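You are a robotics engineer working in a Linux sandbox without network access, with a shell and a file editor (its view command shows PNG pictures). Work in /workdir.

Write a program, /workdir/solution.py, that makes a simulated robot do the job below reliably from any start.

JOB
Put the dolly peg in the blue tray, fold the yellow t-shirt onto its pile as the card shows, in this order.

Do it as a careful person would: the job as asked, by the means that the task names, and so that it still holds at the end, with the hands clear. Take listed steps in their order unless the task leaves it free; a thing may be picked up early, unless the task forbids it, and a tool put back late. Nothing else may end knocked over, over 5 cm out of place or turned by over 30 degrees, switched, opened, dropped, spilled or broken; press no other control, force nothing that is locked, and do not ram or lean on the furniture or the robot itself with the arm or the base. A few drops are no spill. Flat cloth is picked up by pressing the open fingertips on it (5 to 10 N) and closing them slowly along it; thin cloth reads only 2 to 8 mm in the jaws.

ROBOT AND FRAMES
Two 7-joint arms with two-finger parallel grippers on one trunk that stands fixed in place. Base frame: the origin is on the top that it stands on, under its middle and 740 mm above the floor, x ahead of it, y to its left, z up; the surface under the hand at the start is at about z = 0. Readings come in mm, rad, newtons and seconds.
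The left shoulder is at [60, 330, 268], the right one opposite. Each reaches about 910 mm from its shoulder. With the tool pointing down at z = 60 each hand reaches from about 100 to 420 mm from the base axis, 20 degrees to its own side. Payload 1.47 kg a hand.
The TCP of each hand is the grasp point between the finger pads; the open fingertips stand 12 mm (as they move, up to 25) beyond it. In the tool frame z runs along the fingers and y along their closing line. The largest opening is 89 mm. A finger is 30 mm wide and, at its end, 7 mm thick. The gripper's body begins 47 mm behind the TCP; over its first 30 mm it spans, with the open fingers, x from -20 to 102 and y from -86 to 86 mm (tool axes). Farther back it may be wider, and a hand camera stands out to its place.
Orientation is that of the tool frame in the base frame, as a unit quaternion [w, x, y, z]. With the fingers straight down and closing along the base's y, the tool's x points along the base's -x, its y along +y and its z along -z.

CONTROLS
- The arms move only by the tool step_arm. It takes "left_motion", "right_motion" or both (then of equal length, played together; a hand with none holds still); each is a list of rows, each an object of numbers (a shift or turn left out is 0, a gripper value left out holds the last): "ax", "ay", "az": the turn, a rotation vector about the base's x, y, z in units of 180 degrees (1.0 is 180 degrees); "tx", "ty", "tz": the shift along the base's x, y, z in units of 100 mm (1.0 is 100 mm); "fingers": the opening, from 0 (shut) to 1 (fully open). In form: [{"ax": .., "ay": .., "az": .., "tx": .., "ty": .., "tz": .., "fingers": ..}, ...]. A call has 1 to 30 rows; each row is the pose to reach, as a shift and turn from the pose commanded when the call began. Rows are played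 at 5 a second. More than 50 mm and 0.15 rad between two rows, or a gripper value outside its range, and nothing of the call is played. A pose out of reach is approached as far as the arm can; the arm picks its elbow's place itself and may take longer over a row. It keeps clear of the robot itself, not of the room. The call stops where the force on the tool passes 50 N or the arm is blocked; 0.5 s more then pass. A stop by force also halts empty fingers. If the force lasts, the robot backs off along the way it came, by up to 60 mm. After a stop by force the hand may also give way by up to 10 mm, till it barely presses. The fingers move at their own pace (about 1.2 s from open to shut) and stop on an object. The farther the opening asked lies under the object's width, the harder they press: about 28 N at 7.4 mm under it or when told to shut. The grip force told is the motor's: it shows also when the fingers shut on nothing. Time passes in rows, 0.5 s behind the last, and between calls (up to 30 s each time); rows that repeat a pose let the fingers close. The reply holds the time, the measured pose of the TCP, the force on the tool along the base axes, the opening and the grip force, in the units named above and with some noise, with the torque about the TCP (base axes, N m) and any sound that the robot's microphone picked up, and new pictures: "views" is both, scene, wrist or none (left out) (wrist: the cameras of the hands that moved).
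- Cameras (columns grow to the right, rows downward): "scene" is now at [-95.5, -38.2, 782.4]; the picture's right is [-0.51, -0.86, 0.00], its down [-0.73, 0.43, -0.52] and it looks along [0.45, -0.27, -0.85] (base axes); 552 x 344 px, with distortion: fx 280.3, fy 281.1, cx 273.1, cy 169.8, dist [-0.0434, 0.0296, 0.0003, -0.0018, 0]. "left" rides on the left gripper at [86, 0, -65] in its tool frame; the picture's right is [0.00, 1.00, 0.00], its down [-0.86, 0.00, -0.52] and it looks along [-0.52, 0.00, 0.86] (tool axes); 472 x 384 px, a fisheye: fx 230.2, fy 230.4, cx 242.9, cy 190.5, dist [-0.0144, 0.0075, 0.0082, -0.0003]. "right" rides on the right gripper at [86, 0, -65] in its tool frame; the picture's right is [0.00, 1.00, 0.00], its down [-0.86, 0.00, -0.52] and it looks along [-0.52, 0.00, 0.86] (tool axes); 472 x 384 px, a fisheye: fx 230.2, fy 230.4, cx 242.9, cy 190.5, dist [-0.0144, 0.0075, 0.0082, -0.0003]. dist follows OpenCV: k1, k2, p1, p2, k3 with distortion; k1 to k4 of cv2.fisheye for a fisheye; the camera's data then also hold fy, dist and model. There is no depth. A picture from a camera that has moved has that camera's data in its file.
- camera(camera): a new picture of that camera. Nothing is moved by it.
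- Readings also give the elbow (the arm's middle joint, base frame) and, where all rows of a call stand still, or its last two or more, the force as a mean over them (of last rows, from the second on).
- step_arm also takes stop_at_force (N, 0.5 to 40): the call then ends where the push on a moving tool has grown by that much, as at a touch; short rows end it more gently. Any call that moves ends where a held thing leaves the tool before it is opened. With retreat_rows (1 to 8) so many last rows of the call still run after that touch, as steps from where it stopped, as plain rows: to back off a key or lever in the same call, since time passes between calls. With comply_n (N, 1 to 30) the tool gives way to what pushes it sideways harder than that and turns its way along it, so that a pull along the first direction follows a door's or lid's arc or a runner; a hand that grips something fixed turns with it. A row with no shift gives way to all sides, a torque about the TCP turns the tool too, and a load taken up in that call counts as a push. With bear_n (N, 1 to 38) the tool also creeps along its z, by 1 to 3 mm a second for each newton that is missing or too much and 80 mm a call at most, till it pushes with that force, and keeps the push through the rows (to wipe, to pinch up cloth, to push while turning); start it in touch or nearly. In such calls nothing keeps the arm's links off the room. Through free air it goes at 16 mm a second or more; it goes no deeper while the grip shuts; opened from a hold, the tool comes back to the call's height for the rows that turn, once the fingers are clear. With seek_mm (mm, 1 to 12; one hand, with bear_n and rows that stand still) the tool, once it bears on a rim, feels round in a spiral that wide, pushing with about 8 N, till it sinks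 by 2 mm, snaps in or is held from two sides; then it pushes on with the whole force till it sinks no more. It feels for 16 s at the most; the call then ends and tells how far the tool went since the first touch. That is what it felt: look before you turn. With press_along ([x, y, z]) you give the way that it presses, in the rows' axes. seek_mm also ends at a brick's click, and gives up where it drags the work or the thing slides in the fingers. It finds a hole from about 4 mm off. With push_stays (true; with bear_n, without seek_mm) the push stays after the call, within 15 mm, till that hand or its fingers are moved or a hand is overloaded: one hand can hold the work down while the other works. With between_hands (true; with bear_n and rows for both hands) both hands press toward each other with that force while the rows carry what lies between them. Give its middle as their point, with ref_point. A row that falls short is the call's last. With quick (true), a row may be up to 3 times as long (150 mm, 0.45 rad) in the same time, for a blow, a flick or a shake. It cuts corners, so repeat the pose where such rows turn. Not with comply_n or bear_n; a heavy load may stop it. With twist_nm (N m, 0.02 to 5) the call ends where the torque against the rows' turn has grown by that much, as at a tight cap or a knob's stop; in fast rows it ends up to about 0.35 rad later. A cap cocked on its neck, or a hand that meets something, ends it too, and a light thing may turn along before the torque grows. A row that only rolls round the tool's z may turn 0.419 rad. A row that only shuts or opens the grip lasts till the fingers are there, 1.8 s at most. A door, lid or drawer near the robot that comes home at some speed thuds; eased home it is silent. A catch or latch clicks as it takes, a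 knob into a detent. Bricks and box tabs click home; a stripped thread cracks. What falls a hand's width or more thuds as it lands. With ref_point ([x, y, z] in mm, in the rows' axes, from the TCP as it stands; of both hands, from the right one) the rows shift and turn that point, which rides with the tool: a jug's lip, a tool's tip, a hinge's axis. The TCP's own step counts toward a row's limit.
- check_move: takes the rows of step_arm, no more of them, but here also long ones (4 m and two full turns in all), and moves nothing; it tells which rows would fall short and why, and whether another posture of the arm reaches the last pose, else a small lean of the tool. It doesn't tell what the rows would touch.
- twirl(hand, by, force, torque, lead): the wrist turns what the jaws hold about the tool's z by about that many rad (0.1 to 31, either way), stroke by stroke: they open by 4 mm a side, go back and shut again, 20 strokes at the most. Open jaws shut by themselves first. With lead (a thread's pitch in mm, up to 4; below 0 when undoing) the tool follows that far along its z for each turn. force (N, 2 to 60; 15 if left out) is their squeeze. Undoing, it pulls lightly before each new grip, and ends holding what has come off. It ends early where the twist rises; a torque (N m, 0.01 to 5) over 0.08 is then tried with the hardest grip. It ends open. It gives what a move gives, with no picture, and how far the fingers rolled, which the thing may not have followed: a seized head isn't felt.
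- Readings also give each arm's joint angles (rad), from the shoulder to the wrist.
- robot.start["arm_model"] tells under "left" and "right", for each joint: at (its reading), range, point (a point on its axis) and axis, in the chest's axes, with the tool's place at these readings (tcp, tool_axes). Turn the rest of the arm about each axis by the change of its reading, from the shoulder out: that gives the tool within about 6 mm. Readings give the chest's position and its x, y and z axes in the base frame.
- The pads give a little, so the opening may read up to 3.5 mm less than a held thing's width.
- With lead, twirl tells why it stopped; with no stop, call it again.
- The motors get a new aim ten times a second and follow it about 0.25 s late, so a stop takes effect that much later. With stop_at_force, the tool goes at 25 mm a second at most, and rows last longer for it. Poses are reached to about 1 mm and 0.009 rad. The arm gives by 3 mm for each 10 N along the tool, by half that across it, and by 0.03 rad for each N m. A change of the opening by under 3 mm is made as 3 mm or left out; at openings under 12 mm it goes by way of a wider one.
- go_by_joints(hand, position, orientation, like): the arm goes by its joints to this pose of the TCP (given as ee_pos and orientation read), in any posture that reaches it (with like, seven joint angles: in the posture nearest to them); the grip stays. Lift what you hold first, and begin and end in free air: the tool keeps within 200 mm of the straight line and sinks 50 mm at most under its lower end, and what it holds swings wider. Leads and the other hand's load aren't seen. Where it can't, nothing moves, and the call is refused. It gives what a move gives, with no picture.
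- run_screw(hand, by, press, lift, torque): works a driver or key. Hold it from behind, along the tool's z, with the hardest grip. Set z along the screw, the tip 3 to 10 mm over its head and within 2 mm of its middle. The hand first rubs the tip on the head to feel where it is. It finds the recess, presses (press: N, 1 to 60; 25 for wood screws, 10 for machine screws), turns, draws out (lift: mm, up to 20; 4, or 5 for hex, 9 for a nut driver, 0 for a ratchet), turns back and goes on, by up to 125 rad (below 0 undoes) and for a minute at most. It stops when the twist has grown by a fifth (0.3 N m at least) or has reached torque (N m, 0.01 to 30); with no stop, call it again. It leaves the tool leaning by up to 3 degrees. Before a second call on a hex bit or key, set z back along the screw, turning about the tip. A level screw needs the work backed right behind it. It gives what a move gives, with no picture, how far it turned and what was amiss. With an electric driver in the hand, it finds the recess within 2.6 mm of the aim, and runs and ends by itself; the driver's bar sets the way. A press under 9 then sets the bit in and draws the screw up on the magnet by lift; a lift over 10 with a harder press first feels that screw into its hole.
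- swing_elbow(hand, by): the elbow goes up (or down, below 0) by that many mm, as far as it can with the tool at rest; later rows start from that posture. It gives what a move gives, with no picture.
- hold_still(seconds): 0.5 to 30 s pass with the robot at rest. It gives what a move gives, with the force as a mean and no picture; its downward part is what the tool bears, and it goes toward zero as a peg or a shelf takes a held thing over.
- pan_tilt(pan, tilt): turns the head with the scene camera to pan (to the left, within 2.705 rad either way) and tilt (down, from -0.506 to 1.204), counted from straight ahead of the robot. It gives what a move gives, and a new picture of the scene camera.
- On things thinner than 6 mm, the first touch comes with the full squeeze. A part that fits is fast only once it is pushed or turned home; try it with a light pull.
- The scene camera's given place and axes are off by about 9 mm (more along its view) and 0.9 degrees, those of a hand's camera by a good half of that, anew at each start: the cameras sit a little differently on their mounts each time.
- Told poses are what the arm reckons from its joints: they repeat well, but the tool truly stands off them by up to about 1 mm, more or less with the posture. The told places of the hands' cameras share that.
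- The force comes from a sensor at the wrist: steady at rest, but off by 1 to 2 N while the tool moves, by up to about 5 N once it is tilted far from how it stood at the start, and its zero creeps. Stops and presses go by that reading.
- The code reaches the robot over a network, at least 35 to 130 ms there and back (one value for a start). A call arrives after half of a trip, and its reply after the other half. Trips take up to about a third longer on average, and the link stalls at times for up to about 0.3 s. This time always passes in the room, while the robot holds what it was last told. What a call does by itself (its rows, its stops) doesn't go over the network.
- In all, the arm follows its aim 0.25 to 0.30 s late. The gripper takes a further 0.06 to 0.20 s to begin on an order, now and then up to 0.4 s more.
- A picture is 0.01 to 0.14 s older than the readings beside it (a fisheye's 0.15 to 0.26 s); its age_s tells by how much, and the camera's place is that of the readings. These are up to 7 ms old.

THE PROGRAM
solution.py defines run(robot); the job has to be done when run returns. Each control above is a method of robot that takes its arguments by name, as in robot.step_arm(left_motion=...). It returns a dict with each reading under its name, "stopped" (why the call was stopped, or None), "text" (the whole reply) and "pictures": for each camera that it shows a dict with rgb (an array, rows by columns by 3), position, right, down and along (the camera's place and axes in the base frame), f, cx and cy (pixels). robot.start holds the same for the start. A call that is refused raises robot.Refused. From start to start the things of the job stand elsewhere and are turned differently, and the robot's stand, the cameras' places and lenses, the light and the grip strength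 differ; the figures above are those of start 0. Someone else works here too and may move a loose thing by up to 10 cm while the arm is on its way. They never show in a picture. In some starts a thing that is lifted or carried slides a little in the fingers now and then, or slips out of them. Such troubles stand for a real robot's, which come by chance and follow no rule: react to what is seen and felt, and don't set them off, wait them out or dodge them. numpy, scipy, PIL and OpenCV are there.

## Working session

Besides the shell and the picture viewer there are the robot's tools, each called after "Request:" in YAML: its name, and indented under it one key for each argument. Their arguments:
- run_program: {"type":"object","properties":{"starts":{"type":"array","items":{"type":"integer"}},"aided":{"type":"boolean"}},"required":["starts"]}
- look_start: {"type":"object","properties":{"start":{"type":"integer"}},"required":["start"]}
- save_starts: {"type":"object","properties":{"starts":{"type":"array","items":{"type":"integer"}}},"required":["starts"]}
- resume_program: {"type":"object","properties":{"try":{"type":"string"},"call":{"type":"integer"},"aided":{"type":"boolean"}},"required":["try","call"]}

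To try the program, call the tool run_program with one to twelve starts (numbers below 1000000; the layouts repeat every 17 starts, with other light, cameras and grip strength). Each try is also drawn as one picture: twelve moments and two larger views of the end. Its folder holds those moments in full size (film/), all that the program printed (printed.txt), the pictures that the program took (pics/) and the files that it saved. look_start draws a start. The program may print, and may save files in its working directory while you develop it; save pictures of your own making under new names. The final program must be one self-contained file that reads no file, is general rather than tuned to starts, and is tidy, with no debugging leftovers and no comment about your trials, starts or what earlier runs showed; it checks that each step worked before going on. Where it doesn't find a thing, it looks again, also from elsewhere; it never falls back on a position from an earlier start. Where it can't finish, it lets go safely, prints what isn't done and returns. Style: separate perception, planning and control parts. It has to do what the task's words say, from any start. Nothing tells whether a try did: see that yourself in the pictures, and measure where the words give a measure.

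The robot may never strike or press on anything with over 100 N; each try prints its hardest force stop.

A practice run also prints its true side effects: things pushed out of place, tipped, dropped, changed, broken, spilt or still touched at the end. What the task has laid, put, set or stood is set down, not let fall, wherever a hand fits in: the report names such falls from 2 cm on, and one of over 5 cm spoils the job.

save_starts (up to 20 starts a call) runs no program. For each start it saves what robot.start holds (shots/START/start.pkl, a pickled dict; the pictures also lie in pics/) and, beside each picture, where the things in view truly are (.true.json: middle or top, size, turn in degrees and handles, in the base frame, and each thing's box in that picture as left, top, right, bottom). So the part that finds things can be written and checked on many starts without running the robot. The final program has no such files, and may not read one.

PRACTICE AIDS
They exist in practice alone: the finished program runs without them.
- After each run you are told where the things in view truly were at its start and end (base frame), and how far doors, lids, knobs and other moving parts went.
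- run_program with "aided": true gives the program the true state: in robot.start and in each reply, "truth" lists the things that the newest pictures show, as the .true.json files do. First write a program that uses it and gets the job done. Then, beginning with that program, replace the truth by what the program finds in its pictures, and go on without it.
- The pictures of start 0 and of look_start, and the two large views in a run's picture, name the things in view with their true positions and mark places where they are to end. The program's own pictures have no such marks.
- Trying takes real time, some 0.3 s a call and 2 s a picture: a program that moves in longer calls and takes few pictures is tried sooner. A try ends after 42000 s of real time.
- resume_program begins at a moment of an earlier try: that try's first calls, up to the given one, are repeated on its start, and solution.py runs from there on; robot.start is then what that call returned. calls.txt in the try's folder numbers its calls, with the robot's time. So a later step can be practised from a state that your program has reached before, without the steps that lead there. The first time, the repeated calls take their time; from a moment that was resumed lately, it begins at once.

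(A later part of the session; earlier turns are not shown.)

```bash
cd /workdir; cat src/e_job.py
```

```text
# ================================================================ the job

PARKED = Pose((200, 480, 250), 180)
BENCH_MIDDLE = np.array([475.0, 95.0, 0.0])
OVERVIEWS = [view_of(BENCH_MIDDLE + [aside, 12, 0], 270, height) for aside, height in ((0, 320), (200, 280), (-200, 280))]


class Job:
    def __init__(self, robot):
        self.rig = Rig(robot)
        self.shoulders = {hand: arm.shoulder for hand, arm in self.rig.arms.items()}
        self.mount = np.zeros(6)
        self.tray = self.pile = self.last_picture = None
        self.undone = ['putting the dolly peg in the blue tray', 'folding the yellow t-shirt onto its pile']

    def picture(self):
        self.last_picture = Picture(self.rig.photograph(), self.mount)
        return self.last_picture

    def look(self, pose):
        self.rig.travel('right', pose)
        if self.rig.width('right') < FULL_GAP - 5:
            self.rig.set_gaps({'right': FULL_GAP})
        return self.picture()

    def search(self, finder, poses):
        """Looks from one pose after another till the finder has what it wants."""
        for pose in poses:
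            try:
                return finder(self.look(pose))
            except NotSeen as failure:
                last = failure
        raise last

    def search_around(self, finder, place, yaw, height):
        return self.search(finder, [view_of(place, yaw, height), view_of(place, yaw - 20, height + 70),
                                    view_of(place, 180, height + 70)])

    def calibrate(self):
        self.rig.travel('left', PARKED)
        middle = self.search(lambda picture: centre_of(spread_outline(TopView(picture, CLOTH_TOP))), OVERVIEWS)
        pictures = [self.look(view_of(middle + [aside, out, 0], yaw, height))
                    for aside, out, yaw, height in ((0, 0, 270, 330), (0, 20, 190, 220), (0, 60, 110, 300), (200, 20, 270, 280))]
        self.mount = fit_mount(pictures)

    # ---------------------------------------------------------------- the peg

    def pick_peg(self, peg):
        rig = self.rig
        for _ in range(4):
            grip = Pose(peg.middle + UP * (peg.top - 13), nearest_turn(peg.frame.angle, 240, 180))
            before, peg = peg, find_peg(self.look(grip.moved(120 * UP)), peg.top - 8)
            if np.linalg.norm(peg.middle - before.middle) < 12:
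                break
        grip = Pose(peg.middle + UP * (peg.top - 13), nearest_turn(peg.frame.angle, grip.yaw, 180), gap=49)
        rig.move({'right': [grip.moved(70 * UP), grip.moved(40 * UP), grip.moved(15 * UP), grip]}, step=20)
        rig.set_gaps({'right': 0})
        rig.move({'right': [grip.moved(42 * UP, gap=None)]})
        return self.holds_peg()

    def holds_peg(self):
        return 9 < self.rig.width('right') < 22

    def place_peg(self, tray):
        rig = self.rig
        for _ in range(3):
            yaw = nearest_turn(tray.frame.angle, 265, 180)
            low = Pose(tray.middle + 50 * UP, yaw)
            rig.move({'right': [low, low.moved(20 * heading(yaw) + 60 * UP)]})
            if not self.holds_peg():
                return
            before, tray = tray, find_tray(self.picture())
            if np.linalg.norm(tray.middle - before.middle) < 15:
                break
        place = Pose(tray.middle + 9 * UP, nearest_turn(tray.frame.angle, yaw, 180))
        rig.move({'right': [place.moved(45 * UP), place.moved(26 * UP)]}, step=20)
        if not self.holds_peg():
            return
        rig.lower(['right'], 26)
        rig.set_gaps({'right': 40})
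        rig.move({'right': [place.moved(80 * UP)]})

    def peg_is_stowed(self):
        picture = self.look(view_of(self.tray.middle, 270, 170))
        self.tray = find_tray(picture)
        return self.tray.distance(find_peg(picture, 12).corners).max() < 3

    def stow_peg(self):
        for _ in range(5):
            self.tray = self.search(find_tray, OVERVIEWS)
            with suppress(NotSeen, Stopped):
                peg = self.search(find_peg, OVERVIEWS)
                if self.tray.distance(peg.middle) < 40 and self.peg_is_stowed():
                    return
                if self.pick_peg(peg):
                    self.place_peg(self.tray)
                    if self.peg_is_stowed():
                        return
            self.rig.let_go()
        raise Trouble('the peg is not in the tray')

    # ---------------------------------------------------------------- looking at the shirt

    def measure_pile(self, near, asides):
        pictures = [self.look(far_view_of(near, self.shoulders['right'], aside)) for aside in asides]
        top = height_of(pictures, [find_printed(picture, 45, near)[1] for picture in pictures], 45)
        return replace(find_printed(pictures[-1], top - 3, near)[0], top=top + 5)

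    def see_pile(self, near=None):
        for asides in ((130, 0), (90, -30)):
            with suppress(NotSeen):
                if near is None or asides[1]:
                    near = self.search(lambda picture: find_printed(picture, 35, near)[0], OVERVIEWS[1:] + OVERVIEWS[:1]).middle
                return self.measure_pile(near, asides)
        raise NotSeen('the pile is not in view')

    def see_spread(self, _=None):
        return self.search(lambda picture: find_shirt(picture, self.pile.width / 2 + 2), OVERVIEWS)

    def see_half_folded(self, strip):
        return self.search_around(lambda picture: find_half_folded(picture, strip, self.pile),
                                  strip.frame.point(strip.length / 2, 75), strip.frame.angle + 270, 290)

    def see_strip(self, strip):
        return self.search_around(lambda picture: find_folded(picture, strip, self.pile), strip.middle, strip.frame.angle + 270, 250)

    def see_packet(self, packet):
        return self.search_around(lambda picture: find_folded(picture, packet, self.pile), packet.middle, packet.frame.angle + 270, 170)

    def see_flipped(self, packet):
        self.pile = self.see_pile(self.pile.middle)
        return self.search_around(lambda picture: find_folded(picture, packet, self.pile, collar_up=True), packet.middle, packet.frame.angle, 170)

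    def see_stacked(self, pile):
        stacked = self.see_pile(pile.middle)
        if stacked.top < pile.top + 10:
            raise NotSeen('the shirt is not on the pile')
        return stacked

    # ---------------------------------------------------------------- handling the shirt

    def take(self, stroke):
        rig, planned_from = self.rig, self.last_picture
        for hand in ('right', 'left'):
            if hand in stroke.grips:
                rig.travel(hand, stroke.grips[hand].moved(110 * UP))
        if 'right' in stroke.grips and cloth_shift(planned_from, self.picture(), stroke.grips['right'].tip) > P.moved:
            raise Missed('the shirt has been moved')
        grips, weak = dict(stroke.grips), list(stroke.grips)
        for attempt in range(3):
            if attempt:
                rig.move({hand: [grip.moved(4 * UP, gap=None)] for hand, grip in grips.items()})
                rig.set_gaps({hand: grips[hand].gap for hand in weak})
                grips.update({hand: grips[hand].moved(4 * stroke.inward, gap=grips[hand].gap + 10) for hand in weak})
            rig.pinch({hand: grips[hand] for hand in weak})
            rig.move({hand: [grip.moved(24 * UP, gap=None)] for hand, grip in grips.items()})
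            weak = [hand for hand in grips if rig.width(hand) < stroke.thickness[hand]]
            if not weak:
                break
        if min(map(rig.width, grips)) < 1:
            raise Missed('the cloth could not be pinched')

    def perform(self, stroke):
        if stroke.grips:
            self.take(stroke)
        for leg in stroke.legs:
            self.rig.move(leg)
        if stroke.release:
            self.rig.move(stroke.release)
            if 'left' in stroke.release:
                self.rig.travel('left', PARKED)

    def turn_over(self, shirt):
        half, goal = self.pile.width / 2 + 2, plan_workspace(self.tray)
        self.perform(plan_turn_over(shirt, goal, half))
        return Box(goal, shirt.length, 2 * half, 6)

    def fold_side(self, shirt):
        width = self.pile.width + 4
        self.perform(plan_side(shirt, width))
        return Box(Frame(shirt.frame.point(0, width / 2 + 6), shirt.frame.angle), shirt.length, width, 6)

    def fold_hem(self, strip):
        lift = plan_hem_lift(strip, self.shoulders)
        self.perform(lift)
        collar = min(strip.length, strip.frame.local(lift.legs[-1]['left'][-1].tip)[0] + strip.length - 52)
        length = self.pile.length + P.cl
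        self.perform(plan_hem_lay(strip, self.shoulders, collar, length))
        return Box(Frame(strip.frame.point(collar - length), strip.frame.angle), length, strip.width + 12, 14)

    def flip(self, packet):
        goal = plan_flip_goal(packet, self.pile)
        self.perform(plan_flip(packet, goal, self.shoulders))
        return goal

    def stack(self, packet):
        self.perform(plan_stack(packet, self.pile))
        return self.pile

    def fold_shirt(self):
        """Does the steps in turn. The look before each one tells whether the last has worked; one that left no trace is repeated."""
        steps = (self.turn_over, self.fold_side, self.fold_hem, self.flip, self.stack)
        looks = (self.see_spread, self.see_half_folded, self.see_strip, self.see_packet, self.see_flipped, self.see_stacked)
        self.pile = self.see_pile()
        shirt, expected = self.see_spread(), None
        for step, look_before, look_after in zip(steps, looks, looks[1:]):
            for tries_left in (2, 1, 0):
                try:
                    goal = step(shirt)
                    shirt, expected = look_after(goal), goal
                    break
                except Trouble:
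                    if not tries_left:
                        raise
                    self.rig.let_go()
                    self.rig.travel('left', PARKED)
                    shirt = look_before(expected)
        offset = np.abs(self.pile.frame.local(shirt.corners) - self.pile.frame.local(self.pile.corners)).max()
        if offset > 25:
            raise Trouble(f'it lies on the pile, but with a corner {offset:.0f} mm off')

    def run(self):
        self.calibrate()
        for part in (self.stow_peg, self.fold_shirt):
            part()
            self.undone.pop(0)


def run(robot):
    job = Job(robot)
    try:
        job.run()
    except (Trouble, robot.Refused) as trouble:
        print(f'Not done: {" and ".join(job.undone)} ({trouble}).')
        with suppress(Trouble, robot.Refused):
            job.rig.let_go()
```

```bash
cd /workdir; cat src/b_percept.py
```

```text
# ================================================================ perception

MAP_ORIGIN = np.array([-50.0, -250.0])    # the top views cover the bench at 1 mm to a pixel
MAP_SIZE = (1250, 700)
MOUNT_ERROR = np.array([5, 5, 5, 0.01, 0.01, 0.01])    # how far a camera may sit off its told place (mm, rad)
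CLOTH_TOP = 2.0
SIZE_SLACK = 50    # a shirt that is this far off the size it should have has not taken its fold


def disc(radius):
    return cv2.getStructuringElement(cv2.MORPH_ELLIPSE, (2 * radius + 1,) * 2)


def grown(mask, by):
    return cv2.dilate(mask.astype(np.uint8), disc(by)) > 0


def opened(mask, by):
    return cv2.morphologyEx(mask.astype(np.uint8), cv2.MORPH_OPEN, disc(by)) > 0


def closed(mask, by):
    return cv2.morphologyEx(mask.astype(np.uint8), cv2.MORPH_CLOSE, disc(by)) > 0


def area(outline):
    return cv2.contourArea(outline.astype(np.float32))


def centre_of(outline):
    moments = cv2.moments(outline.astype(np.float32))
    return np.array([moments['m10'], moments['m01'], 0]) / moments['m00']


def normals_of(outline):
    tangents = np.roll(outline, -4, 0) - np.roll(outline, 4, 0)
    return tangents[:, ::-1] * [-1, 1] / (np.linalg.norm(tangents, axis=1, keepdims=True) + 1e-9)


class Picture:
    """A picture of a hand's fisheye camera; `mount` corrects the camera's told place and axes."""

    def __init__(self, shot, mount):
        self.shot = shot
        told = to_bench([shot['right'], shot['down'], shot['along']])
        self.position = to_bench(shot['position']) + mount[:3] @ told
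        self.axes = Rotation.from_rotvec(mount[3:]).as_matrix() @ told

    def rays(self, points, z):
        """Directions, in the camera's axes, to these points at the height z."""
        return (np.insert(points[..., :2], 2, z, axis=-1) - self.position) @ self.axes.T

    def ground(self, rays, z):
        """Where rays meet the height z."""
        ways = rays @ self.axes
        return self.position[:2] + ways[..., :2] * (z - self.position[2]) / ways[..., 2:]

    def colours(self, points, z):
        """Colours of the points at the height z; black where they are out of view."""
        rays, shot = self.rays(points, z), self.shot
        off_axis = np.hypot(rays[..., 0], rays[..., 1]) + 1e-9
        angle = np.arctan2(off_axis, rays[..., 2])
        scale = angle * np.polyval([*shot['dist'][::-1], 1], angle ** 2) / off_axis
        columns = np.where(angle < 1.02, shot['f'] * rays[..., 0] * scale + shot['cx'], -9)
        rows = shot['fy'] * rays[..., 1] * scale + shot['cy']
        smooth = cv2.GaussianBlur(shot['rgb'].astype(np.float32), (0, 0), 0.6)
        return cv2.remap(smooth, columns.astype(np.float32), rows.astype(np.float32), cv2.INTER_LINEAR)


class TopView:
    """A picture laid out on the plane at the height z, and sorted by colour."""

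    def __init__(self, picture, z):
        self.picture, self.z = picture, z
        grid = np.stack(np.meshgrid(*map(np.arange, MAP_SIZE)), -1) + MAP_ORIGIN
        colours = picture.colours(grid, z) + 1
        red, green, blue = colours.transpose(2, 0, 1)
        teal = (green > 1.12 * red) & (blue > 0.85 * green) & (blue < 1.1 * green) & (green > 50)
        if teal.sum() < 3000:
            raise NotSeen('the bench is not in view')
        bench = np.median(colours[teal], axis=0)
        red, green, blue = (colours / bench).transpose(2, 0, 1)
        self.lit = colours.max(-1) > 0.42 * bench[1]
        self.yellowness = (green - blue) / (green + blue) * self.lit
        self.warmth = (red - green) / (red + green) * self.lit
        self.bench = self.lit & (np.abs(self.yellowness) < 0.07) & (np.abs(self.warmth) < 0.06)
        self.cool = blue > 0.85 * red
        self.yellow = opened((self.yellowness > 0.3) & (self.warmth > 0.1), 3)
        self.cloth = grown(self.yellow, 5) & (self.yellowness > 0.16)

    @staticmethod
    def outlines(mask, least):
        """Outlines of the mask's patches with at least this area, the largest first."""
        contours = cv2.findContours(mask.astype(np.uint8), cv2.RETR_EXTERNAL, cv2.CHAIN_APPROX_NONE)[0]
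        return [gaussian_filter1d(contour[:, 0] + MAP_ORIGIN, 1.5, axis=0, mode='wrap')
                for contour in sorted(contours, key=cv2.contourArea, reverse=True) if cv2.contourArea(contour) >= least]

    @staticmethod
    def region(outline):
        mask = np.zeros(MAP_SIZE[::-1], np.uint8)
        return cv2.fillPoly(mask, [np.rint(outline[:, :2] - MAP_ORIGIN).astype(np.int32)], 1) > 0

    @staticmethod
    def at(mask, points):
        cells = np.clip(np.rint(points[..., :2] - MAP_ORIGIN).astype(int), 0, np.array(MAP_SIZE) - 1)
        return mask[cells[..., 1], cells[..., 0]]

    def hull(self, points):
        """The convex outline round these points."""
        return self.outlines(self.region(cv2.convexHull(points[:, :2].astype(np.float32))[:, 0]), 0)[0]

    def hidden_by(self, box):
        """The part of the view that a box covers."""
        lid = self.picture.ground(self.picture.rays(box.corners, box.top), self.z)
        return grown(self.region(self.hull(np.vstack([lid, box.corners[:, :2]]))), 8)

    def cloth_near(self, place, least, pile=None):
        """Outline of the piece of yellow cloth that is nearest to a place."""
        mask = self.cloth if pile is None else opened(self.cloth & ~self.hidden_by(pile), 3)
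        pieces = self.outlines(mask, least)
        if not pieces:
            raise NotSeen('no yellow cloth is in view')
        return min(pieces, key=lambda piece: np.linalg.norm((centre_of(piece) - place)[:2]))

    def free_edges(self, outline):
        """Which of an outline's points border on something that is seen, so that they are true edges."""
        return self.at(self.lit, outline + 9 * normals_of(outline))

    def whole(self, outline, name):
        if self.free_edges(outline).mean() < 0.95:
            raise NotSeen(f'the {name} is partly hidden')
        return outline

    def print_in(self, outline, least=800):
        """Middle of the print on a piece of cloth, or None if it shows none."""
        inside = ~grown(~self.region(outline), 6)
        rows, columns = np.nonzero(opened(inside & self.lit & ~self.bench & (self.yellowness < 0.12), 4))
        return np.array([*(MAP_ORIGIN + [columns.mean(), rows.mean()]), 0]) if len(rows) > least else None


def fit_mount(pictures):
    """The camera's mounting error that brings several pictures of the spread shirt into line."""
    rays = []
    for picture in pictures:
        view = TopView(picture, CLOTH_TOP)
        outline = spread_outline(view)
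        rays.append(picture.rays(outline[view.at(view.bench, outline + 9 * normals_of(outline))], CLOTH_TOP))

    def misfit(scaled):
        first, *others = [Picture(picture.shot, scaled * MOUNT_ERROR).ground(seen, CLOTH_TOP)
                          for picture, seen in zip(pictures, rays)]
        points = np.vstack(others)[::3]
        nearest = cKDTree(first).query(points)[1]
        gaps = np.sum((points - first[nearest]) * normals_of(first)[nearest], axis=1)
        return np.r_[np.arcsinh(gaps) / 3, scaled]

    return least_squares(misfit, np.zeros(6), max_nfev=40).x * MOUNT_ERROR


def height_of(pictures, points, z):
    """The true height of a spot that two pictures show at these points of the plane z."""
    gaps = [np.subtract(*[picture.ground(picture.rays(point, z), level) for picture, point in zip(pictures, points)])
            for level in (z, z + 1)]
    slope = gaps[1] - gaps[0]
    return z - gaps[0] @ slope / (slope @ slope)


def fit_edge(along, across):
    """Offset and slope of the straight line through most of these points."""
    if len(along) < 25:
        raise NotSeen('an edge of the cloth is missing')
    return least_squares(lambda line: line[0] + line[1] * along - across, [np.median(across), 0], loss='soft_l1').x


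def side_line(frame, outline, side, start, end):
    """The outline's left (1) or right (-1) edge between two stations, as offset and slope in the frame."""
    along, across = frame.local(outline).T
    chosen = (along > start) & (along < end) & (side * normals_of(outline) @ frame.across[:2] > 0.7)
    return fit_edge(along[chosen], across[chosen])


def end_station(frame, outline, side, low, high):
    """Where the outline's front (1) or rear (-1) end lies, between two offsets across the frame."""
    along, across = frame.local(outline).T
    chosen = (across > low) & (across < high) & (side * normals_of(outline) @ frame.along[:2] > 0.5)
    if chosen.sum() < 5:
        raise NotSeen('an end of the cloth is missing')
    return float(np.median(along[chosen]))


def fit_box(outline, angle, top=0.0, straight=(0.1, 0.85)):
    """The rectangle that fits an outline which points roughly at this angle; its sides are straight in the given part."""
    frame = Frame(centre_of(outline), angle)
    for _ in range(3):
        along = frame.local(outline)[:, 0]
        stations = along.min() + np.ptp(along) * np.array(straight)
        left, right = (side_line(frame, outline, side, *stations) for side in (1, -1))
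        width = left[0] - right[0] + (left[1] - right[1]) * stations.mean()
        frame = Frame(frame.point(0, (left[0] + right[0]) / 2), frame.angle + math.degrees((left[1] + right[1]) / 2))
    rear = end_station(frame, outline, -1, -0.4 * width, 0.4 * width)
    return Box(Frame(frame.point(rear), frame.angle), frame.local(outline)[:, 0].max() - rear, width, top)


def enclosing_box(outline, top):
    (x, y), sides, angle = cv2.minAreaRect(outline.astype(np.float32))
    angle += 90 * (sides[1] > sides[0])
    return Box(Frame(np.array([x, y, 0]) - max(sides) / 2 * heading(angle), angle), max(sides), min(sides), top)


def find_tray(picture):
    view = TopView(picture, 22)
    for outline in view.outlines(opened(closed((view.yellowness < -0.11) & (view.warmth < 0.03), 4), 5), 7000):
        tray = enclosing_box(outline, 30)
        if 120 < tray.length < 200 and 80 < tray.width < 140:
            return tray
    raise NotSeen('the blue tray is not in view')


def find_peg(picture, z=8.0):
    """The patch of bare wood that has the shape of a dolly peg and lies on the bench, in the tray or on cloth."""
    view = TopView(picture, z)
    dyed = view.yellowness > (0.82 * np.median(view.yellowness[view.yellow]) if view.yellow.sum() > 5000 else 0.36)
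    pegs = []
    for outline in view.outlines(opened(closed((view.warmth > 0.12) & ~opened(dyed, 3), 2), 3), 700):
        around = outline + 10 * normals_of(outline)
        peg = enclosing_box(outline, z + 8 + 4 * (view.at(view.cloth, around).mean() > 0.3))
        if (85 < peg.length < 115 and 9 < peg.width < 34 and area(outline) > 0.6 * peg.length * peg.width
                and np.median(view.warmth[view.region(outline)]) > 0.19 and view.at(view.cool | view.cloth, around).mean() > 0.8):
            pegs.append(peg)
    if not pegs:
        raise NotSeen('the dolly peg is not in view')
    return min(pegs, key=lambda peg: abs(peg.length - 100) + abs(peg.width - 16))


def spread_outline(view):
    pieces = view.outlines(view.cloth, 30000)
    if not pieces:
        raise NotSeen('the spread shirt is not in view')
    return pieces[0]


def find_shirt(picture, fold_line):
    """The spread shirt, face up."""
    view = TopView(picture, CLOTH_TOP)
    outline = view.whole(spread_outline(view), 'shirt')
    mark = view.print_in(outline)
    if mark is None:
        raise NotSeen('the shirt shows no print')
    body = fit_box(outline, bearing(mark - centre_of(outline)), straight=(0.05, 0.5))
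    return Shirt(body.frame, body.length, body.width, end_station(body.frame, outline, 1, fold_line, fold_line + 24))


def find_printed(picture, z, near=None):
    """A folded shirt that lies collar side up at the height z, and the middle of its print."""
    view = TopView(picture, z)
    hulls = [hull for hull in map(view.hull, view.outlines(view.cloth, 15000)) if area(hull) < 70000]
    pieces = [(piece, mark) for piece, mark in zip(hulls, map(view.print_in, hulls)) if mark is not None]
    if not pieces:
        raise NotSeen('the pile is not in view')
    piece, mark = pieces[0] if near is None else min(pieces, key=lambda found: np.linalg.norm(found[1] - near))
    return fit_box(piece, bearing(centre_of(piece) - mark), z), mark


def find_half_folded(picture, expected, pile):
    """The shirt, face down with one side folded in, where it lies about as the box `expected`."""
    view = TopView(picture, CLOTH_TOP + 2)
    outline = view.whole(view.cloth_near(expected.middle, 50000, pile), 'shirt')
    offset, slope = side_line(expected.frame, outline, -1, 40, expected.length - 70)
    frame = Frame(expected.frame.point(0, offset), expected.frame.angle + math.degrees(slope))
    along, across = frame.local(outline).T
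    hem = end_station(frame, outline, -1, 20, expected.width)
    if view.print_in(outline, 2500) is not None or abs(along.max() - hem - expected.length) > SIZE_SLACK:
        raise NotSeen('the shirt does not lie flat and face down')
    offset, slope = side_line(frame, outline, 1, hem + 15, hem + 120)
    far = offset + slope * hem
    corner = frame.point(end_station(frame, outline, -1, far - 50, far - 10), far)
    tip = np.argmax(across)
    return HalfFolded(Frame(frame.point(hem), frame.angle), expected.length, corner, frame.point(along[tip], across[tip]))


def find_folded(picture, expected, pile, collar_up=False):
    """The shirt, folded to a rectangle that lies about as the box `expected`."""
    view = TopView(picture, expected.top)
    outline = view.whole(view.cloth_near(expected.middle, 20000, pile), 'shirt')
    box = fit_box(view.hull(outline) if expected.length < 300 else outline, expected.frame.angle, expected.top)
    along, across = box.frame.local(outline).T
    if max(abs(box.length - expected.length), abs(np.ptp(across) - expected.width)) > SIZE_SLACK:
        raise NotSeen('the shirt is not folded to the size it should have')
    if (view.print_in(outline, 2500) is not None) != collar_up:
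        raise NotSeen('the shirt shows the wrong side')
    return Folded(box.frame, box.length, box.width, box.top, across[np.abs(along - 0.55 * box.length) < 20].max())


def cloth_shift(before, after, place):
    """How far, at least, the cloth's edges near a place have moved between two pictures."""
    first, second = TopView(before, place[2]), TopView(after, place[2])
    near = first.region(np.array([place + 120 * heading(angle) for angle in range(0, 360, 20)]))
    swapped = near & (first.cloth & second.bench | first.bench & second.cloth)
    return 2 * float(cv2.distanceTransform(swapped.astype(np.uint8), cv2.DIST_L2, 3).max())
```

```bash
cd /workdir/dev; for f in mk.sh dbg.py ids.py e13.py fin.py t19.py t20.py t22.py t12.py sm.py; do echo "### $f"; cat $f; done; head -12 p20.py
```

```text
### mk.sh
#!/bin/bash
cd /workdir/dev; cat ../src/a_head.py ../src/b_percept.py ../src/c_plan.py ../src/d_control.py ../src/e_job.py "$@" > ../solution.py
### dbg.py


# ---------------------------------------------------------------- development aids
import builtins, pickle, time, functools, traceback
np.set_printoptions(precision=1, suppress=True, linewidth=200)
_LOG = open('log.txt', 'w'); _T0 = time.time(); _N = [0, 0]
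def log(*a):
    builtins.print(*a, file=_LOG, flush=True)
_KNOWN = ('time', 'left_', 'right_', 'chest', 'head pan', 'left joints', 'right joints', 'truth')
def fmt(x):
    if isinstance(x, Frame): return 'F(%.0f,%.0f a%.1f)' % (*x.origin[:2], x.angle)
    if isinstance(x, Folded): return fmt(Box(x.frame, x.length, x.width, x.top)) + ' flank %.0f' % x.flank
    if isinstance(x, Box): return 'Box(%s mid %s L%.0f W%.0f top%.0f)' % (fmt(x.frame), x.middle[:2].round(), x.length, x.width, x.top)
    if isinstance(x, HalfFolded): return 'Half(%s corner %s tip %s)' % (fmt(x.frame), x.frame.local(x.hem_corner).round(), x.frame.local(x.sleeve_tip).round())
    if isinstance(x, tuple): return ' '.join(map(fmt, x))
    if hasattr(x, 'frame'): return '%s %s' % (fmt(x.frame), {k: round(float(v)) for k, v in vars(x).items() if np.isscalar(v)})
    return str(x)
def note(rig, tag):
    r = rig.reading; _N[1] += 1
    log(tag, '#%d t=%.1f real=%.0f' % (_N[1], r['time'], time.time() - _T0), ' | '.join('%s %s F%s w%.1f q7=%.2f eY%.0f' % (h[0], rig.tip(h).round().astype(int), np.round(r[h + '_force']).astype(int), r[h + '_width'], r[h + '_joint angles'][6], to_bench(r[h + '_elbow'])[1]) for h in HANDS))
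    if 'bear' in tag: log('       torque', *['%s %s tilt %.1f z %.1f' % (h[0], (100 * tool_frame(r, h)[1].inv().apply(to_bench(r[h + '_wrist_torque']))).round(), math.degrees(math.asin(tool_frame(r, h)[1].apply([0, 1, 0])[2])), rig.tip(h)[2]) for h in HANDS])
    for line in r['text'].split('\n'):
        if line.strip() and not line.startswith(_KNOWN): log('     >', line[:300])
_call0 = Rig._call
def _call1(self, control, **a):
    try:
        _call0(self, control, **a)
    except Trouble as e:
        log('    TROUBLE', repr(e)); raise
    finally:
        if 'seconds' in a: _N[1] += 1
        else: note(self, '  ' + ('bear' if 'bear_n' in a else 'jump' if 'like' in a else 'step'))
Rig._call = _call1
def save(rig, cam, name, mount=None):
    r = rig.robot.camera(camera=cam); _N[0] += 1; _N[1] += 1
    f = '%02d_%s' % (_N[0], name)
    pickle.dump(dict(r['pictures'][cam], mount=mount, truth=r.get('truth'), reading={k: v for k, v in r.items() if k not in ('pictures', 'truth')}), open(f + '.pkl', 'wb'))
    log('    pic', f, '#%d' % _N[1])
    for t in r.get('truth') or []:
        if t['name'] == 'yellow t-shirt' and _STAGE[0] not in ('calibrate', 'stow_peg'):
            log('      truth', to_bench(t['own_corners'] + [t['neck']]).round().astype(int).tolist(), 'top', t['top_z'])
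    return r['pictures'][cam]
_STAGE = ['']; _JOB = []
def _photo(self, hand='right'):
    self._call(self.robot.hold_still, seconds=0.5)
    return save(self, hand, _STAGE[0], _JOB[0].mount)
Rig.photograph = _photo
def _traced(name):
    f = globals()[name]
    def g(*a, **k):
        try: out = f(*a, **k)
        except Exception as e:
            log('   ', name, 'FAILED', repr(e)); raise
        log('   ', name, '->', fmt(out * [1, 1, 1, 57, 57, 57] if name == 'fit_mount' else out)); return out
    globals()[name] = g
for _n in [n for n in globals() if n.startswith('find_')] + ['fit_mount', 'height_of', 'plan_workspace', 'cloth_shift']: _traced(_n)
def _staged(name):
    f = getattr(Job, name)
    def g(self, *a, **k):
        _JOB[:] = [self]; _STAGE[0] = name; log('==', name, *map(fmt, a)); return f(self, *a, **k)
    setattr(Job, name, g)
for _n in ('calibrate', 'stow_peg', 'turn_over', 'fold_side', 'fold_hem', 'flip', 'stack', 'see_spread', 'see_half_folded', 'see_strip', 'see_packet', 'see_flipped', 'see_stacked'): _staged(_n)
_take0 = Job.take
def _take1(self, stroke):
    _take0(self, stroke); log('    HELD', _STAGE[0], {h: self.rig.width(h) for h in stroke.grips})
Job.take = _take1
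_move0 = Rig.move
WATCH = {}
def _move1(self, paths, *a, **k):
    _move0(self, paths, *a, **k)
    for cam in WATCH.get(_STAGE[0], ()): save(self, cam, _STAGE[0] + '_' + cam, _JOB[0].mount)
Rig.move = _move1
### ids.py
IDS = {(456.7, -74.5, 267.6): 0, (490.7, -24.7, 278.7): 1, (456.9, -73.1, 254.0): 2, (389.6, -38.6, 294.9): 3, (388.7, -41.6, 331.1): 4, (462.0, -29.0, 316.5): 5, (455.5, -81.4, 287.4): 6, (390.2, -32.0, 298.8): 7, (494.3, -31.6, 295.0): 8, (504.1, -10.9, 301.2): 9, (387.5, -57.3, 331.6): 10, (459.1, -63.3, 250.8): 11, (462.9, 4.7, 313.0): 12, (458.9, -58.1, 212.5): 13, (461.8, -26.6, 266.9): 14, (462.5, -8.5, 339.2): 15, (383.8, -76.9, 339.6): 16}
def start_id(robot):
    p = np.array(robot.start["left_ee_pos"])
    return min(IDS.items(), key=lambda kv: np.linalg.norm(p - kv[0]))[1]
### e13.py
WATCH.update(stack=['right', 'left'])
VAR = {3: dict(), 4: dict(sa=0.42, depth=0), 5: dict(six=True), 6: dict(sa=0.42, sz=34, depth=3), 7: dict(sw=20, depth=0), 8: dict(sz=34, six=True, depth=0),
       9: dict(sa=0.5, depth=3), 11: dict(sa=0.39), 12: dict(sc=-18, depth=0), 14: dict(depth=3), 15: dict(sa=0.48, sg=34, six=True), 16: dict(sz=34, sw=22)}
_run0 = run
_stack0 = Job.stack
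def _stack1(self, *a):
    self.rig.travel('left', Pose((340, 420, 110), 325, 40 * heading(-35), FULL_GAP)); self.rig.set_gaps({'left': FULL_GAP})
    return _stack0(self, *a)
Job.stack = _stack1
def _touch(job, along, across, gap, yaw, force, slide=0, turn=0):
    rig, fr = job.rig, job.pile.frame
    pose = Pose(fr.point(along, across, job.pile.top + 42), nearest_turn(fr.angle + 90, 0) + yaw, gap=gap)
    rig.travel('right', pose.moved(80 * UP)); rig.set_gaps({'right': gap}); _move0(rig, {'right': [pose]})
    for _ in range(2): rig._play({'right': [rig._sunk('right', 0)] * 4}, bear_n=force, press_along=[0, 0, -1])
    if slide or turn:
        tcp, rot = tool_frame(rig.reading, 'right')
        rig._play({'right': [(tcp - fr.across * slide * k, Rotation.from_euler('z', turn * k, degrees=True) * rot, None) for k in (.25, .5, .75, 1)]}, bear_n=force, press_along=[0, 0, -1])
    rig._follow({'right': [rig._sunk('right', -r) for r in (15, 45, 85)]})
    job.look(far_view_of(job.pile.middle, job.shoulders['right']))
def run(robot):
    n = start_id(robot); v = VAR.get(n, {}); log('variant', n, v)
    for k, x in v.items(): setattr(P, k, x)
    try:
        _run0(robot)
        if _STAGE[0] == 'see_stacked':
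            _STAGE[0] = 'post'; log('== post')
            if n in (4, 6, 7, 9, 12, 15): _touch(_JOB[0], 150, -50, 20, 270, 2.5, 20); _touch(_JOB[0], 20, 0, 89, 270, 10)
            else: _touch(_JOB[0], 100, -20, 89, 200, 6, 12, -5 * (n % 2))
    except Exception: log(traceback.format_exc()); raise
### fin.py
"""end states in the frame of the true top shirt of the pile"""
from rv import *
import re
def pile_boxes(run,s):
    out={}
    for f in sorted(glob.glob(f'/workdir/runs/{run:03d}_start{s}/*.pkl')):
        for t in load(f).get('truth') or []:
            if 'folded' in t['name']:
                a=t['yaw']+135;c=to_bench(t['centre']);out.setdefault(c[2]>20,[]).append(Box(Frame(c*[1,1,0]-114.5*heading(a),a),229,189,42))
    return out
def view(run,s,f,z=55,res=1,pb=None,say=True):
    pb=pb or pile_boxes(run,s);b=pb[True][-1]
    t=[t for t in load(f)['truth'] if t['name']=='yellow t-shirt'][0]
    if say: print(s,f.split('/')[-1][:-4],'pile moved',b.frame.local(pb[True][0].middle).round()-[114.5,0],round(b.frame.angle-pb[True][0].frame.angle),'pts',b.frame.local(to_bench(t['own_corners']+[t['neck']])).round().astype(int).tolist(),'top',t['top_z'],'mid',b.frame.local(to_bench(t['centre'])).round())
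    return inframe(f,b.frame,z,A=(-40,270),C=(-140,140),res=res,boxes=[(b,(255,255,255))])
def staged(run,s):
    L=open(f'/workdir/runs/{run:03d}_start{s}/log.txt').read()
    ps=re.findall(r'pic (\S+_see_(?:packet|flipped)) #\d+\n(?:\s+truth.*\n)?\s+find_folded -> Box\(F\((-?\d+),(-?\d+) a(-?[\d.]+)\).*? L(\d+) W(\d+)',L)
    for nm,x,y,a,l,w in ps[:2]:
        fr=Frame(np.array([float(x),float(y),0]),float(a))
        yield inframe(f'/workdir/runs/{run:03d}_start{s}/{nm}.pkl',fr,14,res=1,boxes=[(Box(fr,229,189),(255,255,255))]),f'{s} {l}x{w}'
if __name__=='__main__':
    run=int(sys.argv[1]);ims=[];lab=[]
    for s in map(int,sys.argv[2:]):
        pb=pile_boxes(run,s)
        row=list(staged(run,s))+[(view(run,s,f,62,pb=pb),'') for f in pics(run,s,'_stack_right')[-2:-1]]+[(view(run,s,f,pb=pb),'') for f in pics(run,s,'_see_stacked')[-1:]+pics(run,s,'_post')]
        row+=[(row[0][0]*0,'')]*(6-len(row))
        ims+=[r[0] for r in row];lab+=[r[1] for r in row]
    mont(ims,'m1.png',6,1,lab)
### t19.py
from rv import *
from t9 import aim, shirt
run=int(sys.argv[1]);ims=[];lab=[]
for s in map(int,sys.argv[2:]):
    fs=pics(run,s,'_stack_left')
    for f in fs[-2:]: ims.append(aim(f,shirt(f)+10*UP,px=300));lab.append(str(s))
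    ims.append(cv2.resize(raw(pics(run,s,'_stack_right')[-1])[:344,64:408],(300,300)));lab.append('')
mont(ims,'m1.png',6,1,lab)
### t20.py
"""truth points before and after the flip in the packet's frame"""
from rv import *
import re
for run,ss in ((20,(0,1,2,4,5,6,10,12,13)),(21,(3,5,6,9,11,12,14,15,16))):
  for s in ss:
    L=open(f'/workdir/runs/{run:03d}_start{s}/log.txt').read()
    ps=re.findall(r'truth (\[.*\]) top.*\n\s+find_(?:folded|packet) -> Box\(F\((-?\d+),(-?\d+) a(-?[\d.]+)\).*? L(\d+) W(\d+)',L)[-2:]
    (a,b)=[Frame(np.array([float(x),float(y),0]),float(an)).local(np.array(eval(t),float)) for t,x,y,an,l,w in ps]
    b[:,1]*=-1;d=b-a
    print(run,s,'before',a.round().astype(int).tolist(),'d along',d[:,0].round(),'d across',d[:,1].round(),'rel %.0f'%(d[4,1]-d[:2,1].mean()),re.findall(r'HELD flip.*: ([\d.]+),.*: ([\d.]+)',L))
### t22.py
from rv import *
ims=[];lab=[]
for run,s in ((20,1),(20,6),(20,10),(20,2),(20,0),(20,4),(20,5),(20,12)):
    for k in (1,2):
      for h in ('left','right'):
        f=pics(run,s,'_flip_'+h)[k];ims.append(cv2.resize(raw(f)[:350,65:415],(232,232),interpolation=cv2.INTER_AREA));lab.append(f'{s} {h[0]}')
mont(ims,'m1.png',8,1,lab)
### t12.py
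import re,sys,glob
r=int(sys.argv[1])
for d in sorted(glob.glob(f'/workdir/runs/{r:03d}_start*'),key=lambda d:int(d.split('start')[-1])):
    try: L=open(d+'/log.txt').read().split('\n')
    except: continue
    st='';prev=0;pt=0;acc={};tops={}
    for l in L:
        if l.startswith('== '): st=l.split()[1]
        m=re.search(r'^\s+(\w+) #\d+ t=([\d.]+) real=(\d+)',l)
        if m:
            a=acc.setdefault(st,{});k=m[1];a[k]=a.get(k,0)+int(m[3])-prev;a['mx']=max(a.get('mx',0),int(m[3])-prev);prev=int(m[3])
        m=re.search(r'truth .* top ([\d.]+)',l)
        if m: tops.setdefault(st,float(m[1]))
    print(d.split('_')[-1],' | '.join('%s b%d s%d j%d mx%d top%s'%(s[-4:],a.get('bear',0),a.get('step',0),a.get('jump',0),a['mx'],tops.get(s,'')) for s,a in acc.items() if s not in('calibrate',)))
### sm.py
"""one-line summaries of a run"""
import sys,re,glob
r=int(sys.argv[1])
for d in sorted(glob.glob(f'/workdir/runs/{r:03d}_start*'),key=lambda d:int(d.split('start')[-1])):
    try: L=open(d+'/log.txt').read().split('\n')
    except: continue
    print(d.split('_')[-1],L[0][8:] if L[0].startswith('variant') else '')
    out=[];prev=0;mx=0
    for i,l in enumerate(L):
        m=re.search(r'real=(\d+)',l)
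        if m: mx=max(mx,int(m[1])-prev);prev=int(m[1])
        if l.startswith('== ') and l.split()[1] in('turn_over','fold_side','fold_hem','flip','stack'): out.append('|'+l.split()[1][-4:])
        if l.startswith('  bear') and not L[i+1].startswith('  bear'):
            w=re.findall(r' w([\d.]+)',l); out.append('p'+'/'.join(x for x in w if float(x)<13))
        if 'HELD' in l: out.append('H'+'/'.join(re.findall(r': ([\d.]+)',l)))
        if re.match(r'\s+find_(half_)?folded',l): out.append(re.sub(r' mid \[.*?\]| top\d+|Box|Half|F','',l.split('->')[-1].strip()))
        if 'FAILED' in l: out.append(l.strip()[:70])
    tops=re.findall(r'top ([\d.]+)\n','\n'.join(L)+'\n')
    print('   ',' '.join(out),'top',tops[-1:] ,'real',prev,'max',mx)
from ed import *
import re
def rd(f): return open('/workdir/src/'+f).read()
def wr(f,s): open('/workdir/src/'+f,'w').write(s)
def rep(f,a,b):
    s=rd(f); assert s.count(a)==1,(f,a,s.count(a)); wr(f,s.replace(a,b))
def cut(f,a,b,new):
    s=rd(f); i=s.index(a); j=s.index(b,i) if b else len(s); wr(f,s[:i]+new+s[j:])
if __name__=='__main__':
  rep('a_head.py','from scipy.ndimage','from scipy.interpolate import CubicHermiteSpline\nfrom scipy.ndimage')
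  cut('b_percept.py','def find_peg','def spread_outline','''def find_peg(picture, z=8.0):
    """The patch of bare wood that has the shape of a dolly peg and lies on the bench, in the tray or on cloth."""
```

View /workdir/dev/m1.png

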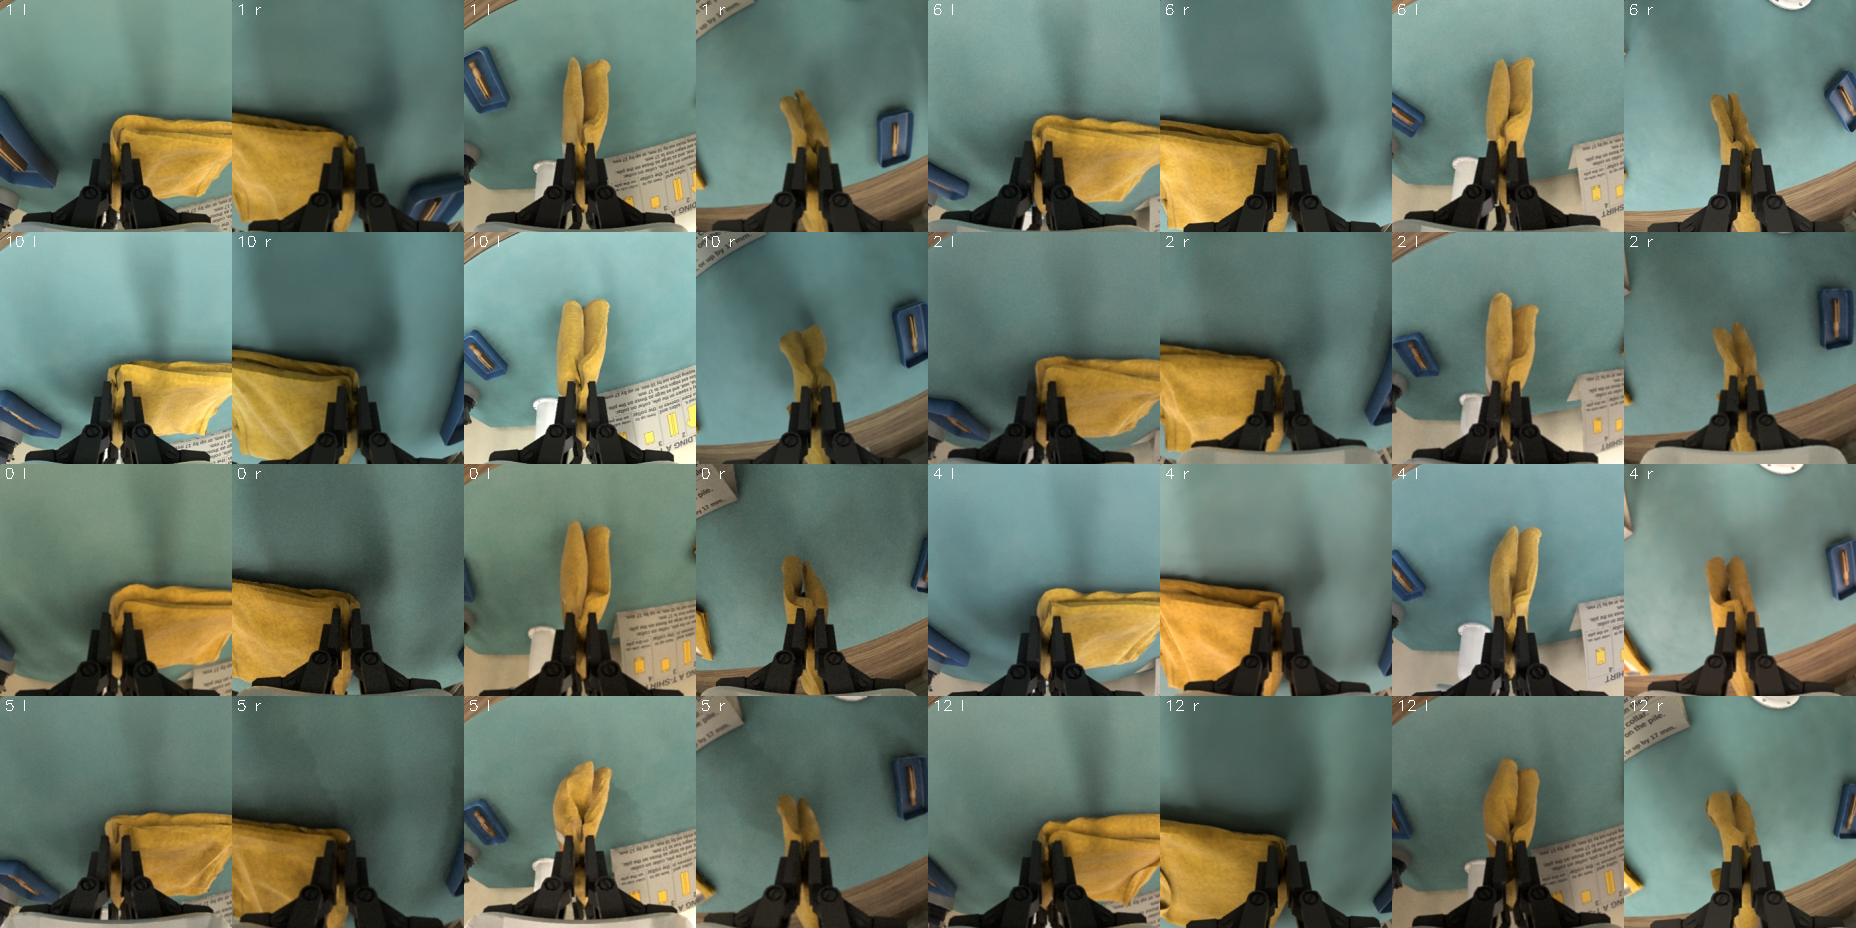

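```bash
cd /workdir/dev; export PYTHONPATH=.:$PYTHONPATH; python t20.py; grep -n -A1 "^def plan_" solution_014.py | grep '"""'; for d in old017 old019 old020; do echo $d; grep -h -A1 "^def plan_" $d/c_plan.py | grep '"""'; done; ls /workdir; ls /workdir/runs | tr '\n' ' '
```

```text
20 0 before [[218, -24], [217, 35], [102, -55], [109, 65], [198, 2]] d along [-10. -18.  21.  19.  23.] d across [-32.  29.   3.   2.  15.] rel 17 [('6.8', '6.4')]
20 1 before [[193, -5], [211, 62], [117, -47], [138, 61], [217, -6]] d along [-15. -37.  26.  11.   7.] d across [-23.   9.   6.  -6.   1.] rel 8 [('6.8', '8.4')]
20 2 before [[191, -13], [213, 40], [124, -51], [134, 59], [215, 2]] d along [-10. -17.  27.  29.  13.] d across [-24.  16.  10. -11.   6.] rel 10 [('7.3', '6.9')]
20 4 before [[211, -14], [216, 41], [116, -59], [122, 60], [209, -10]] d along [-13. -30.  20.  25.  20.] d across [-49.  38.  10.   0.  23.] rel 28 [('7.2', '6.7')]
20 5 before [[204, -15], [214, 63], [104, -46], [122, 68], [207, 5]] d along [ -7. -36.  11.  41.  15.] d across [-25.   5.   4. -11.  14.] rel 25 [('7.6', '6.5')]
20 6 before [[198, -19], [220, 56], [105, -52], [122, 58], [206, -8]] d along [ -6. -25.  44.  23.  12.] d across [-28.  32.  12.  -2.   7.] rel 5 [('6.3', '7.8')]
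20 10 before [[203, -22], [213, 50], [105, -52], [120, 65], [204, -2]] d along [  1. -25.  41.  48.  15.] d across [-31.  40.  16. -28.   7.] rel 3 [('7.1', '7.1')]
20 12 before [[194, -23], [213, 57], [118, -36], [108, 74], [205, 20]] d along [ 14. -30.  27.  76.  14.] d across [-74.  19.  20. -36.  13.] rel 40 [('7.2', '6.7')]
20 13 before [[216, -27], [217, 44], [97, -49], [108, 61], [202, 4]] d along [ -8. -29.  37.  50.  21.] d across [-47.  39.  12. -12.  14.] rel 18 [('7.0', '6.6')]
21 3 before [[188, -6], [214, 47], [123, -49], [131, 65], [214, 0]] d along [ -3. -37.  32.  50.  23.] d across [-53.  41.  10. -14.  26.] rel 32 [('6.8', '6.5')]
21 5 before [[202, -18], [205, 49], [117, -47], [129, 66], [214, -4]] d along [-12. -35.  38.  40.  17.] d across [-38.  28.  22. -18.   4.] rel 9 [('7.6', '6.1')]
21 6 before [[219, -19], [213, 45], [104, -50], [110, 66], [196, 1]] d along [ -2. -19.  23.  48.  15.] d across [-35.  18.   2. -21.   1.] rel 9 [('7.0', '7.8')]
21 9 before [[209, -15], [210, 59], [104, -40], [122, 64], [202, -6]] d along [ -5. -34.  30.  33.  18.] d across [-21.  19.   4. -13.   8.] rel 9 [('6.8', '6.8')]
21 11 before [[194, -18], [212, 61], [105, -42], [122, 71], [208, 6]] d along [ -1. -36.  35.  56.  19.] d across [-37.   6.  13. -34.   3.] rel 18 [('7.2', '6.8')]
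21 12 before [[187, -16], [215, 59], [122, -34], [120, 72], [208, 11]] d along [ -1. -38.  25.  48.  17.] d across [-24.  -5.   2. -26.  -1.] rel 14 [('6.5', '6.5')]
21 14 before [[207, -26], [214, 48], [108, -56], [119, 77], [207, 14]] d along [ -5. -25.  21.  41.  18.] d across [-62.  24.   5. -11.  23.] rel 42 [('7.2', '6.0')]
21 15 before [[204, -22], [209, 51], [111, -52], [119, 68], [210, 15]] d along [ -5. -28.  33.  58.  15.] d across [-41.  50.  12. -31.  -1.] rel -6 [('6.9', '6.9')]
21 16 before [[211, -22], [215, 47], [109, -43], [121, 70], [205, 5]] d along [-10. -29.  10.  49.  17.] d across [-31.  31.   1. -23.  10.] rel 10 [('6.4', '6.8')]
464-    """Where the shirt is folded: the middle of its hem, clear of the tray and within reach of both hands."""
482-    """Lifts the shirt by one fold line and lays it face down on `goal`, which also brings that side in."""
506-    """Folds the far side over, by its hem corner and its sleeve tip, to leave a strip of this width."""
536-    """Raises the hem by its corners and draws the strip back till its collar end is within reach of both hands."""
546-    """Lays the raised hem toward the collar end, now at `collar`, to leave a packet of this length."""
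556-    """Where the packet is laid collar side up."""
561-    """Lifts the packet by the corners of its open end, turns it as it hangs and lays it down on its other face."""
586-    """Takes the packet by the middle of one edge and draws it, nearly flat, along the bench and up onto the pile.
old017
    """Where the shirt is folded: the middle of its hem, clear of the tray and within reach of both hands."""
    """Lifts the shirt by one fold line and lays it face down on `goal`, which also brings that side in."""
    """Folds the far side over, by its hem corner and its sleeve tip, to leave a strip of this width."""
    """Raises the hem by its corners and draws the strip back till its collar end is within reach of both hands."""
    """Lays the raised hem toward the collar end, now at `collar`, to leave a packet of this length."""
    """Lifts the packet by the middle of its open end and lays it on the pile on its other face."""
    """Where the packet is laid collar side up."""
    """Lifts the packet by the corners of its open end, turns it as it hangs and lays it down on its other face."""
    """Takes the packet by the middle of one edge and draws it, nearly flat, along the bench and up onto the pile.
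old019
    """Where the shirt is folded: the middle of its hem, clear of the tray and within reach of both hands."""
    """Lifts the shirt by one fold line and lays it face down on `goal`, which also brings that side in."""
    """Folds the far side over, by its hem corner and its sleeve tip, to leave a strip of this width."""
    """Raises the hem by its corners and draws the strip back till its collar end is within reach of both hands."""
    """Lays the raised hem toward the collar end, now at `collar`, to leave a packet of this length."""
    """Lifts the packet by one of its stiff sides, trails it to the pile, and lays it there on its other face."""
old020
    """Where the shirt is folded: the middle of its hem, clear of the tray and within reach of both hands."""
    """Lifts the shirt by one fold line and lays it face down on `goal`, which also brings that side in."""
    """Folds the far side over, by its hem corner and its sleeve tip, to leave a strip of this width."""
    """Raises the hem by its corners and draws the strip back till its collar end is within reach of both hands."""
    """Lays the raised hem toward the collar end, now at `collar`, to leave a packet of this length."""
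    """Where the packet is laid collar side up: within reach of both hands, with one side toward the pile."""
    """Lifts the packet by the corners of its folded edge, turns it as it hangs and lays it down on its other face."""
    """Takes the packet by the middle of one side, trails it along the bench and draws it steeply up onto the pile.
__pycache__
dev
pics
runs
shots
solution.py
src
start0
002_start1 003_start0 004_start0 005_start0 006_start0 006_start2 007_start0 007_start12 007_start2 007_start3 007_start4 007_start7 007_start8 007_start9 008_start0 008_start1 008_start12 008_start13 008_start2 008_start3 008_start4 008_start5 008_start6 008_start7 008_start8 008_start9 009_start0 009_start1 009_start10 009_start11 009_start13 009_start14 009_start16 009_start2 009_start4 009_start5 009_start6 009_start9 010_start0 010_start1 010_start12 010_start13 010_start2 010_start3 010_start4 010_start5 010_start6 010_start7 010_start8 010_start9 011_start0 011_start1 011_start2 011_start3 011_start4 011_start5 011_start6 011_start8 012_start0 012_start1 012_start13 012_start2 012_start3 012_start4 012_start5 012_start6 012_start7 012_start8 013_start0 013_start1 013_start13 013_start14 013_start2 013_start3 013_start4 013_start5 013_start6 013_start9 014_start0 014_start1 014_start13 014_start14 014_start2 014_start3 014_start4 014_start5 014_start6 014_start7 015_start0 016_start1 017_start0 017_start1 017_start10 017_start12 017_start13 017_start2 017_start3 017_start4 017_start5 017_start6 017_start7 017_start9 018_start0 018_start1 018_start10 018_start12 018_start13 018_start2 018_start3 018_start4 018_start5 018_start6 018_start7 018_start9 019_start0 019_start1 019_start10 019_start12 019_start13 019_start2 019_start3 019_start4 019_start5 019_start6 019_start7 019_start9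 020_start0 020_start1 020_start10 020_start12 020_start13 020_start2 020_start3 020_start4 020_start5 020_start6 020_start7 020_start9 021_start11 021_start12 021_start14 021_start15 021_start16 021_start3 021_start4 021_start5 021_start6 021_start7 021_start8 021_start9 
```

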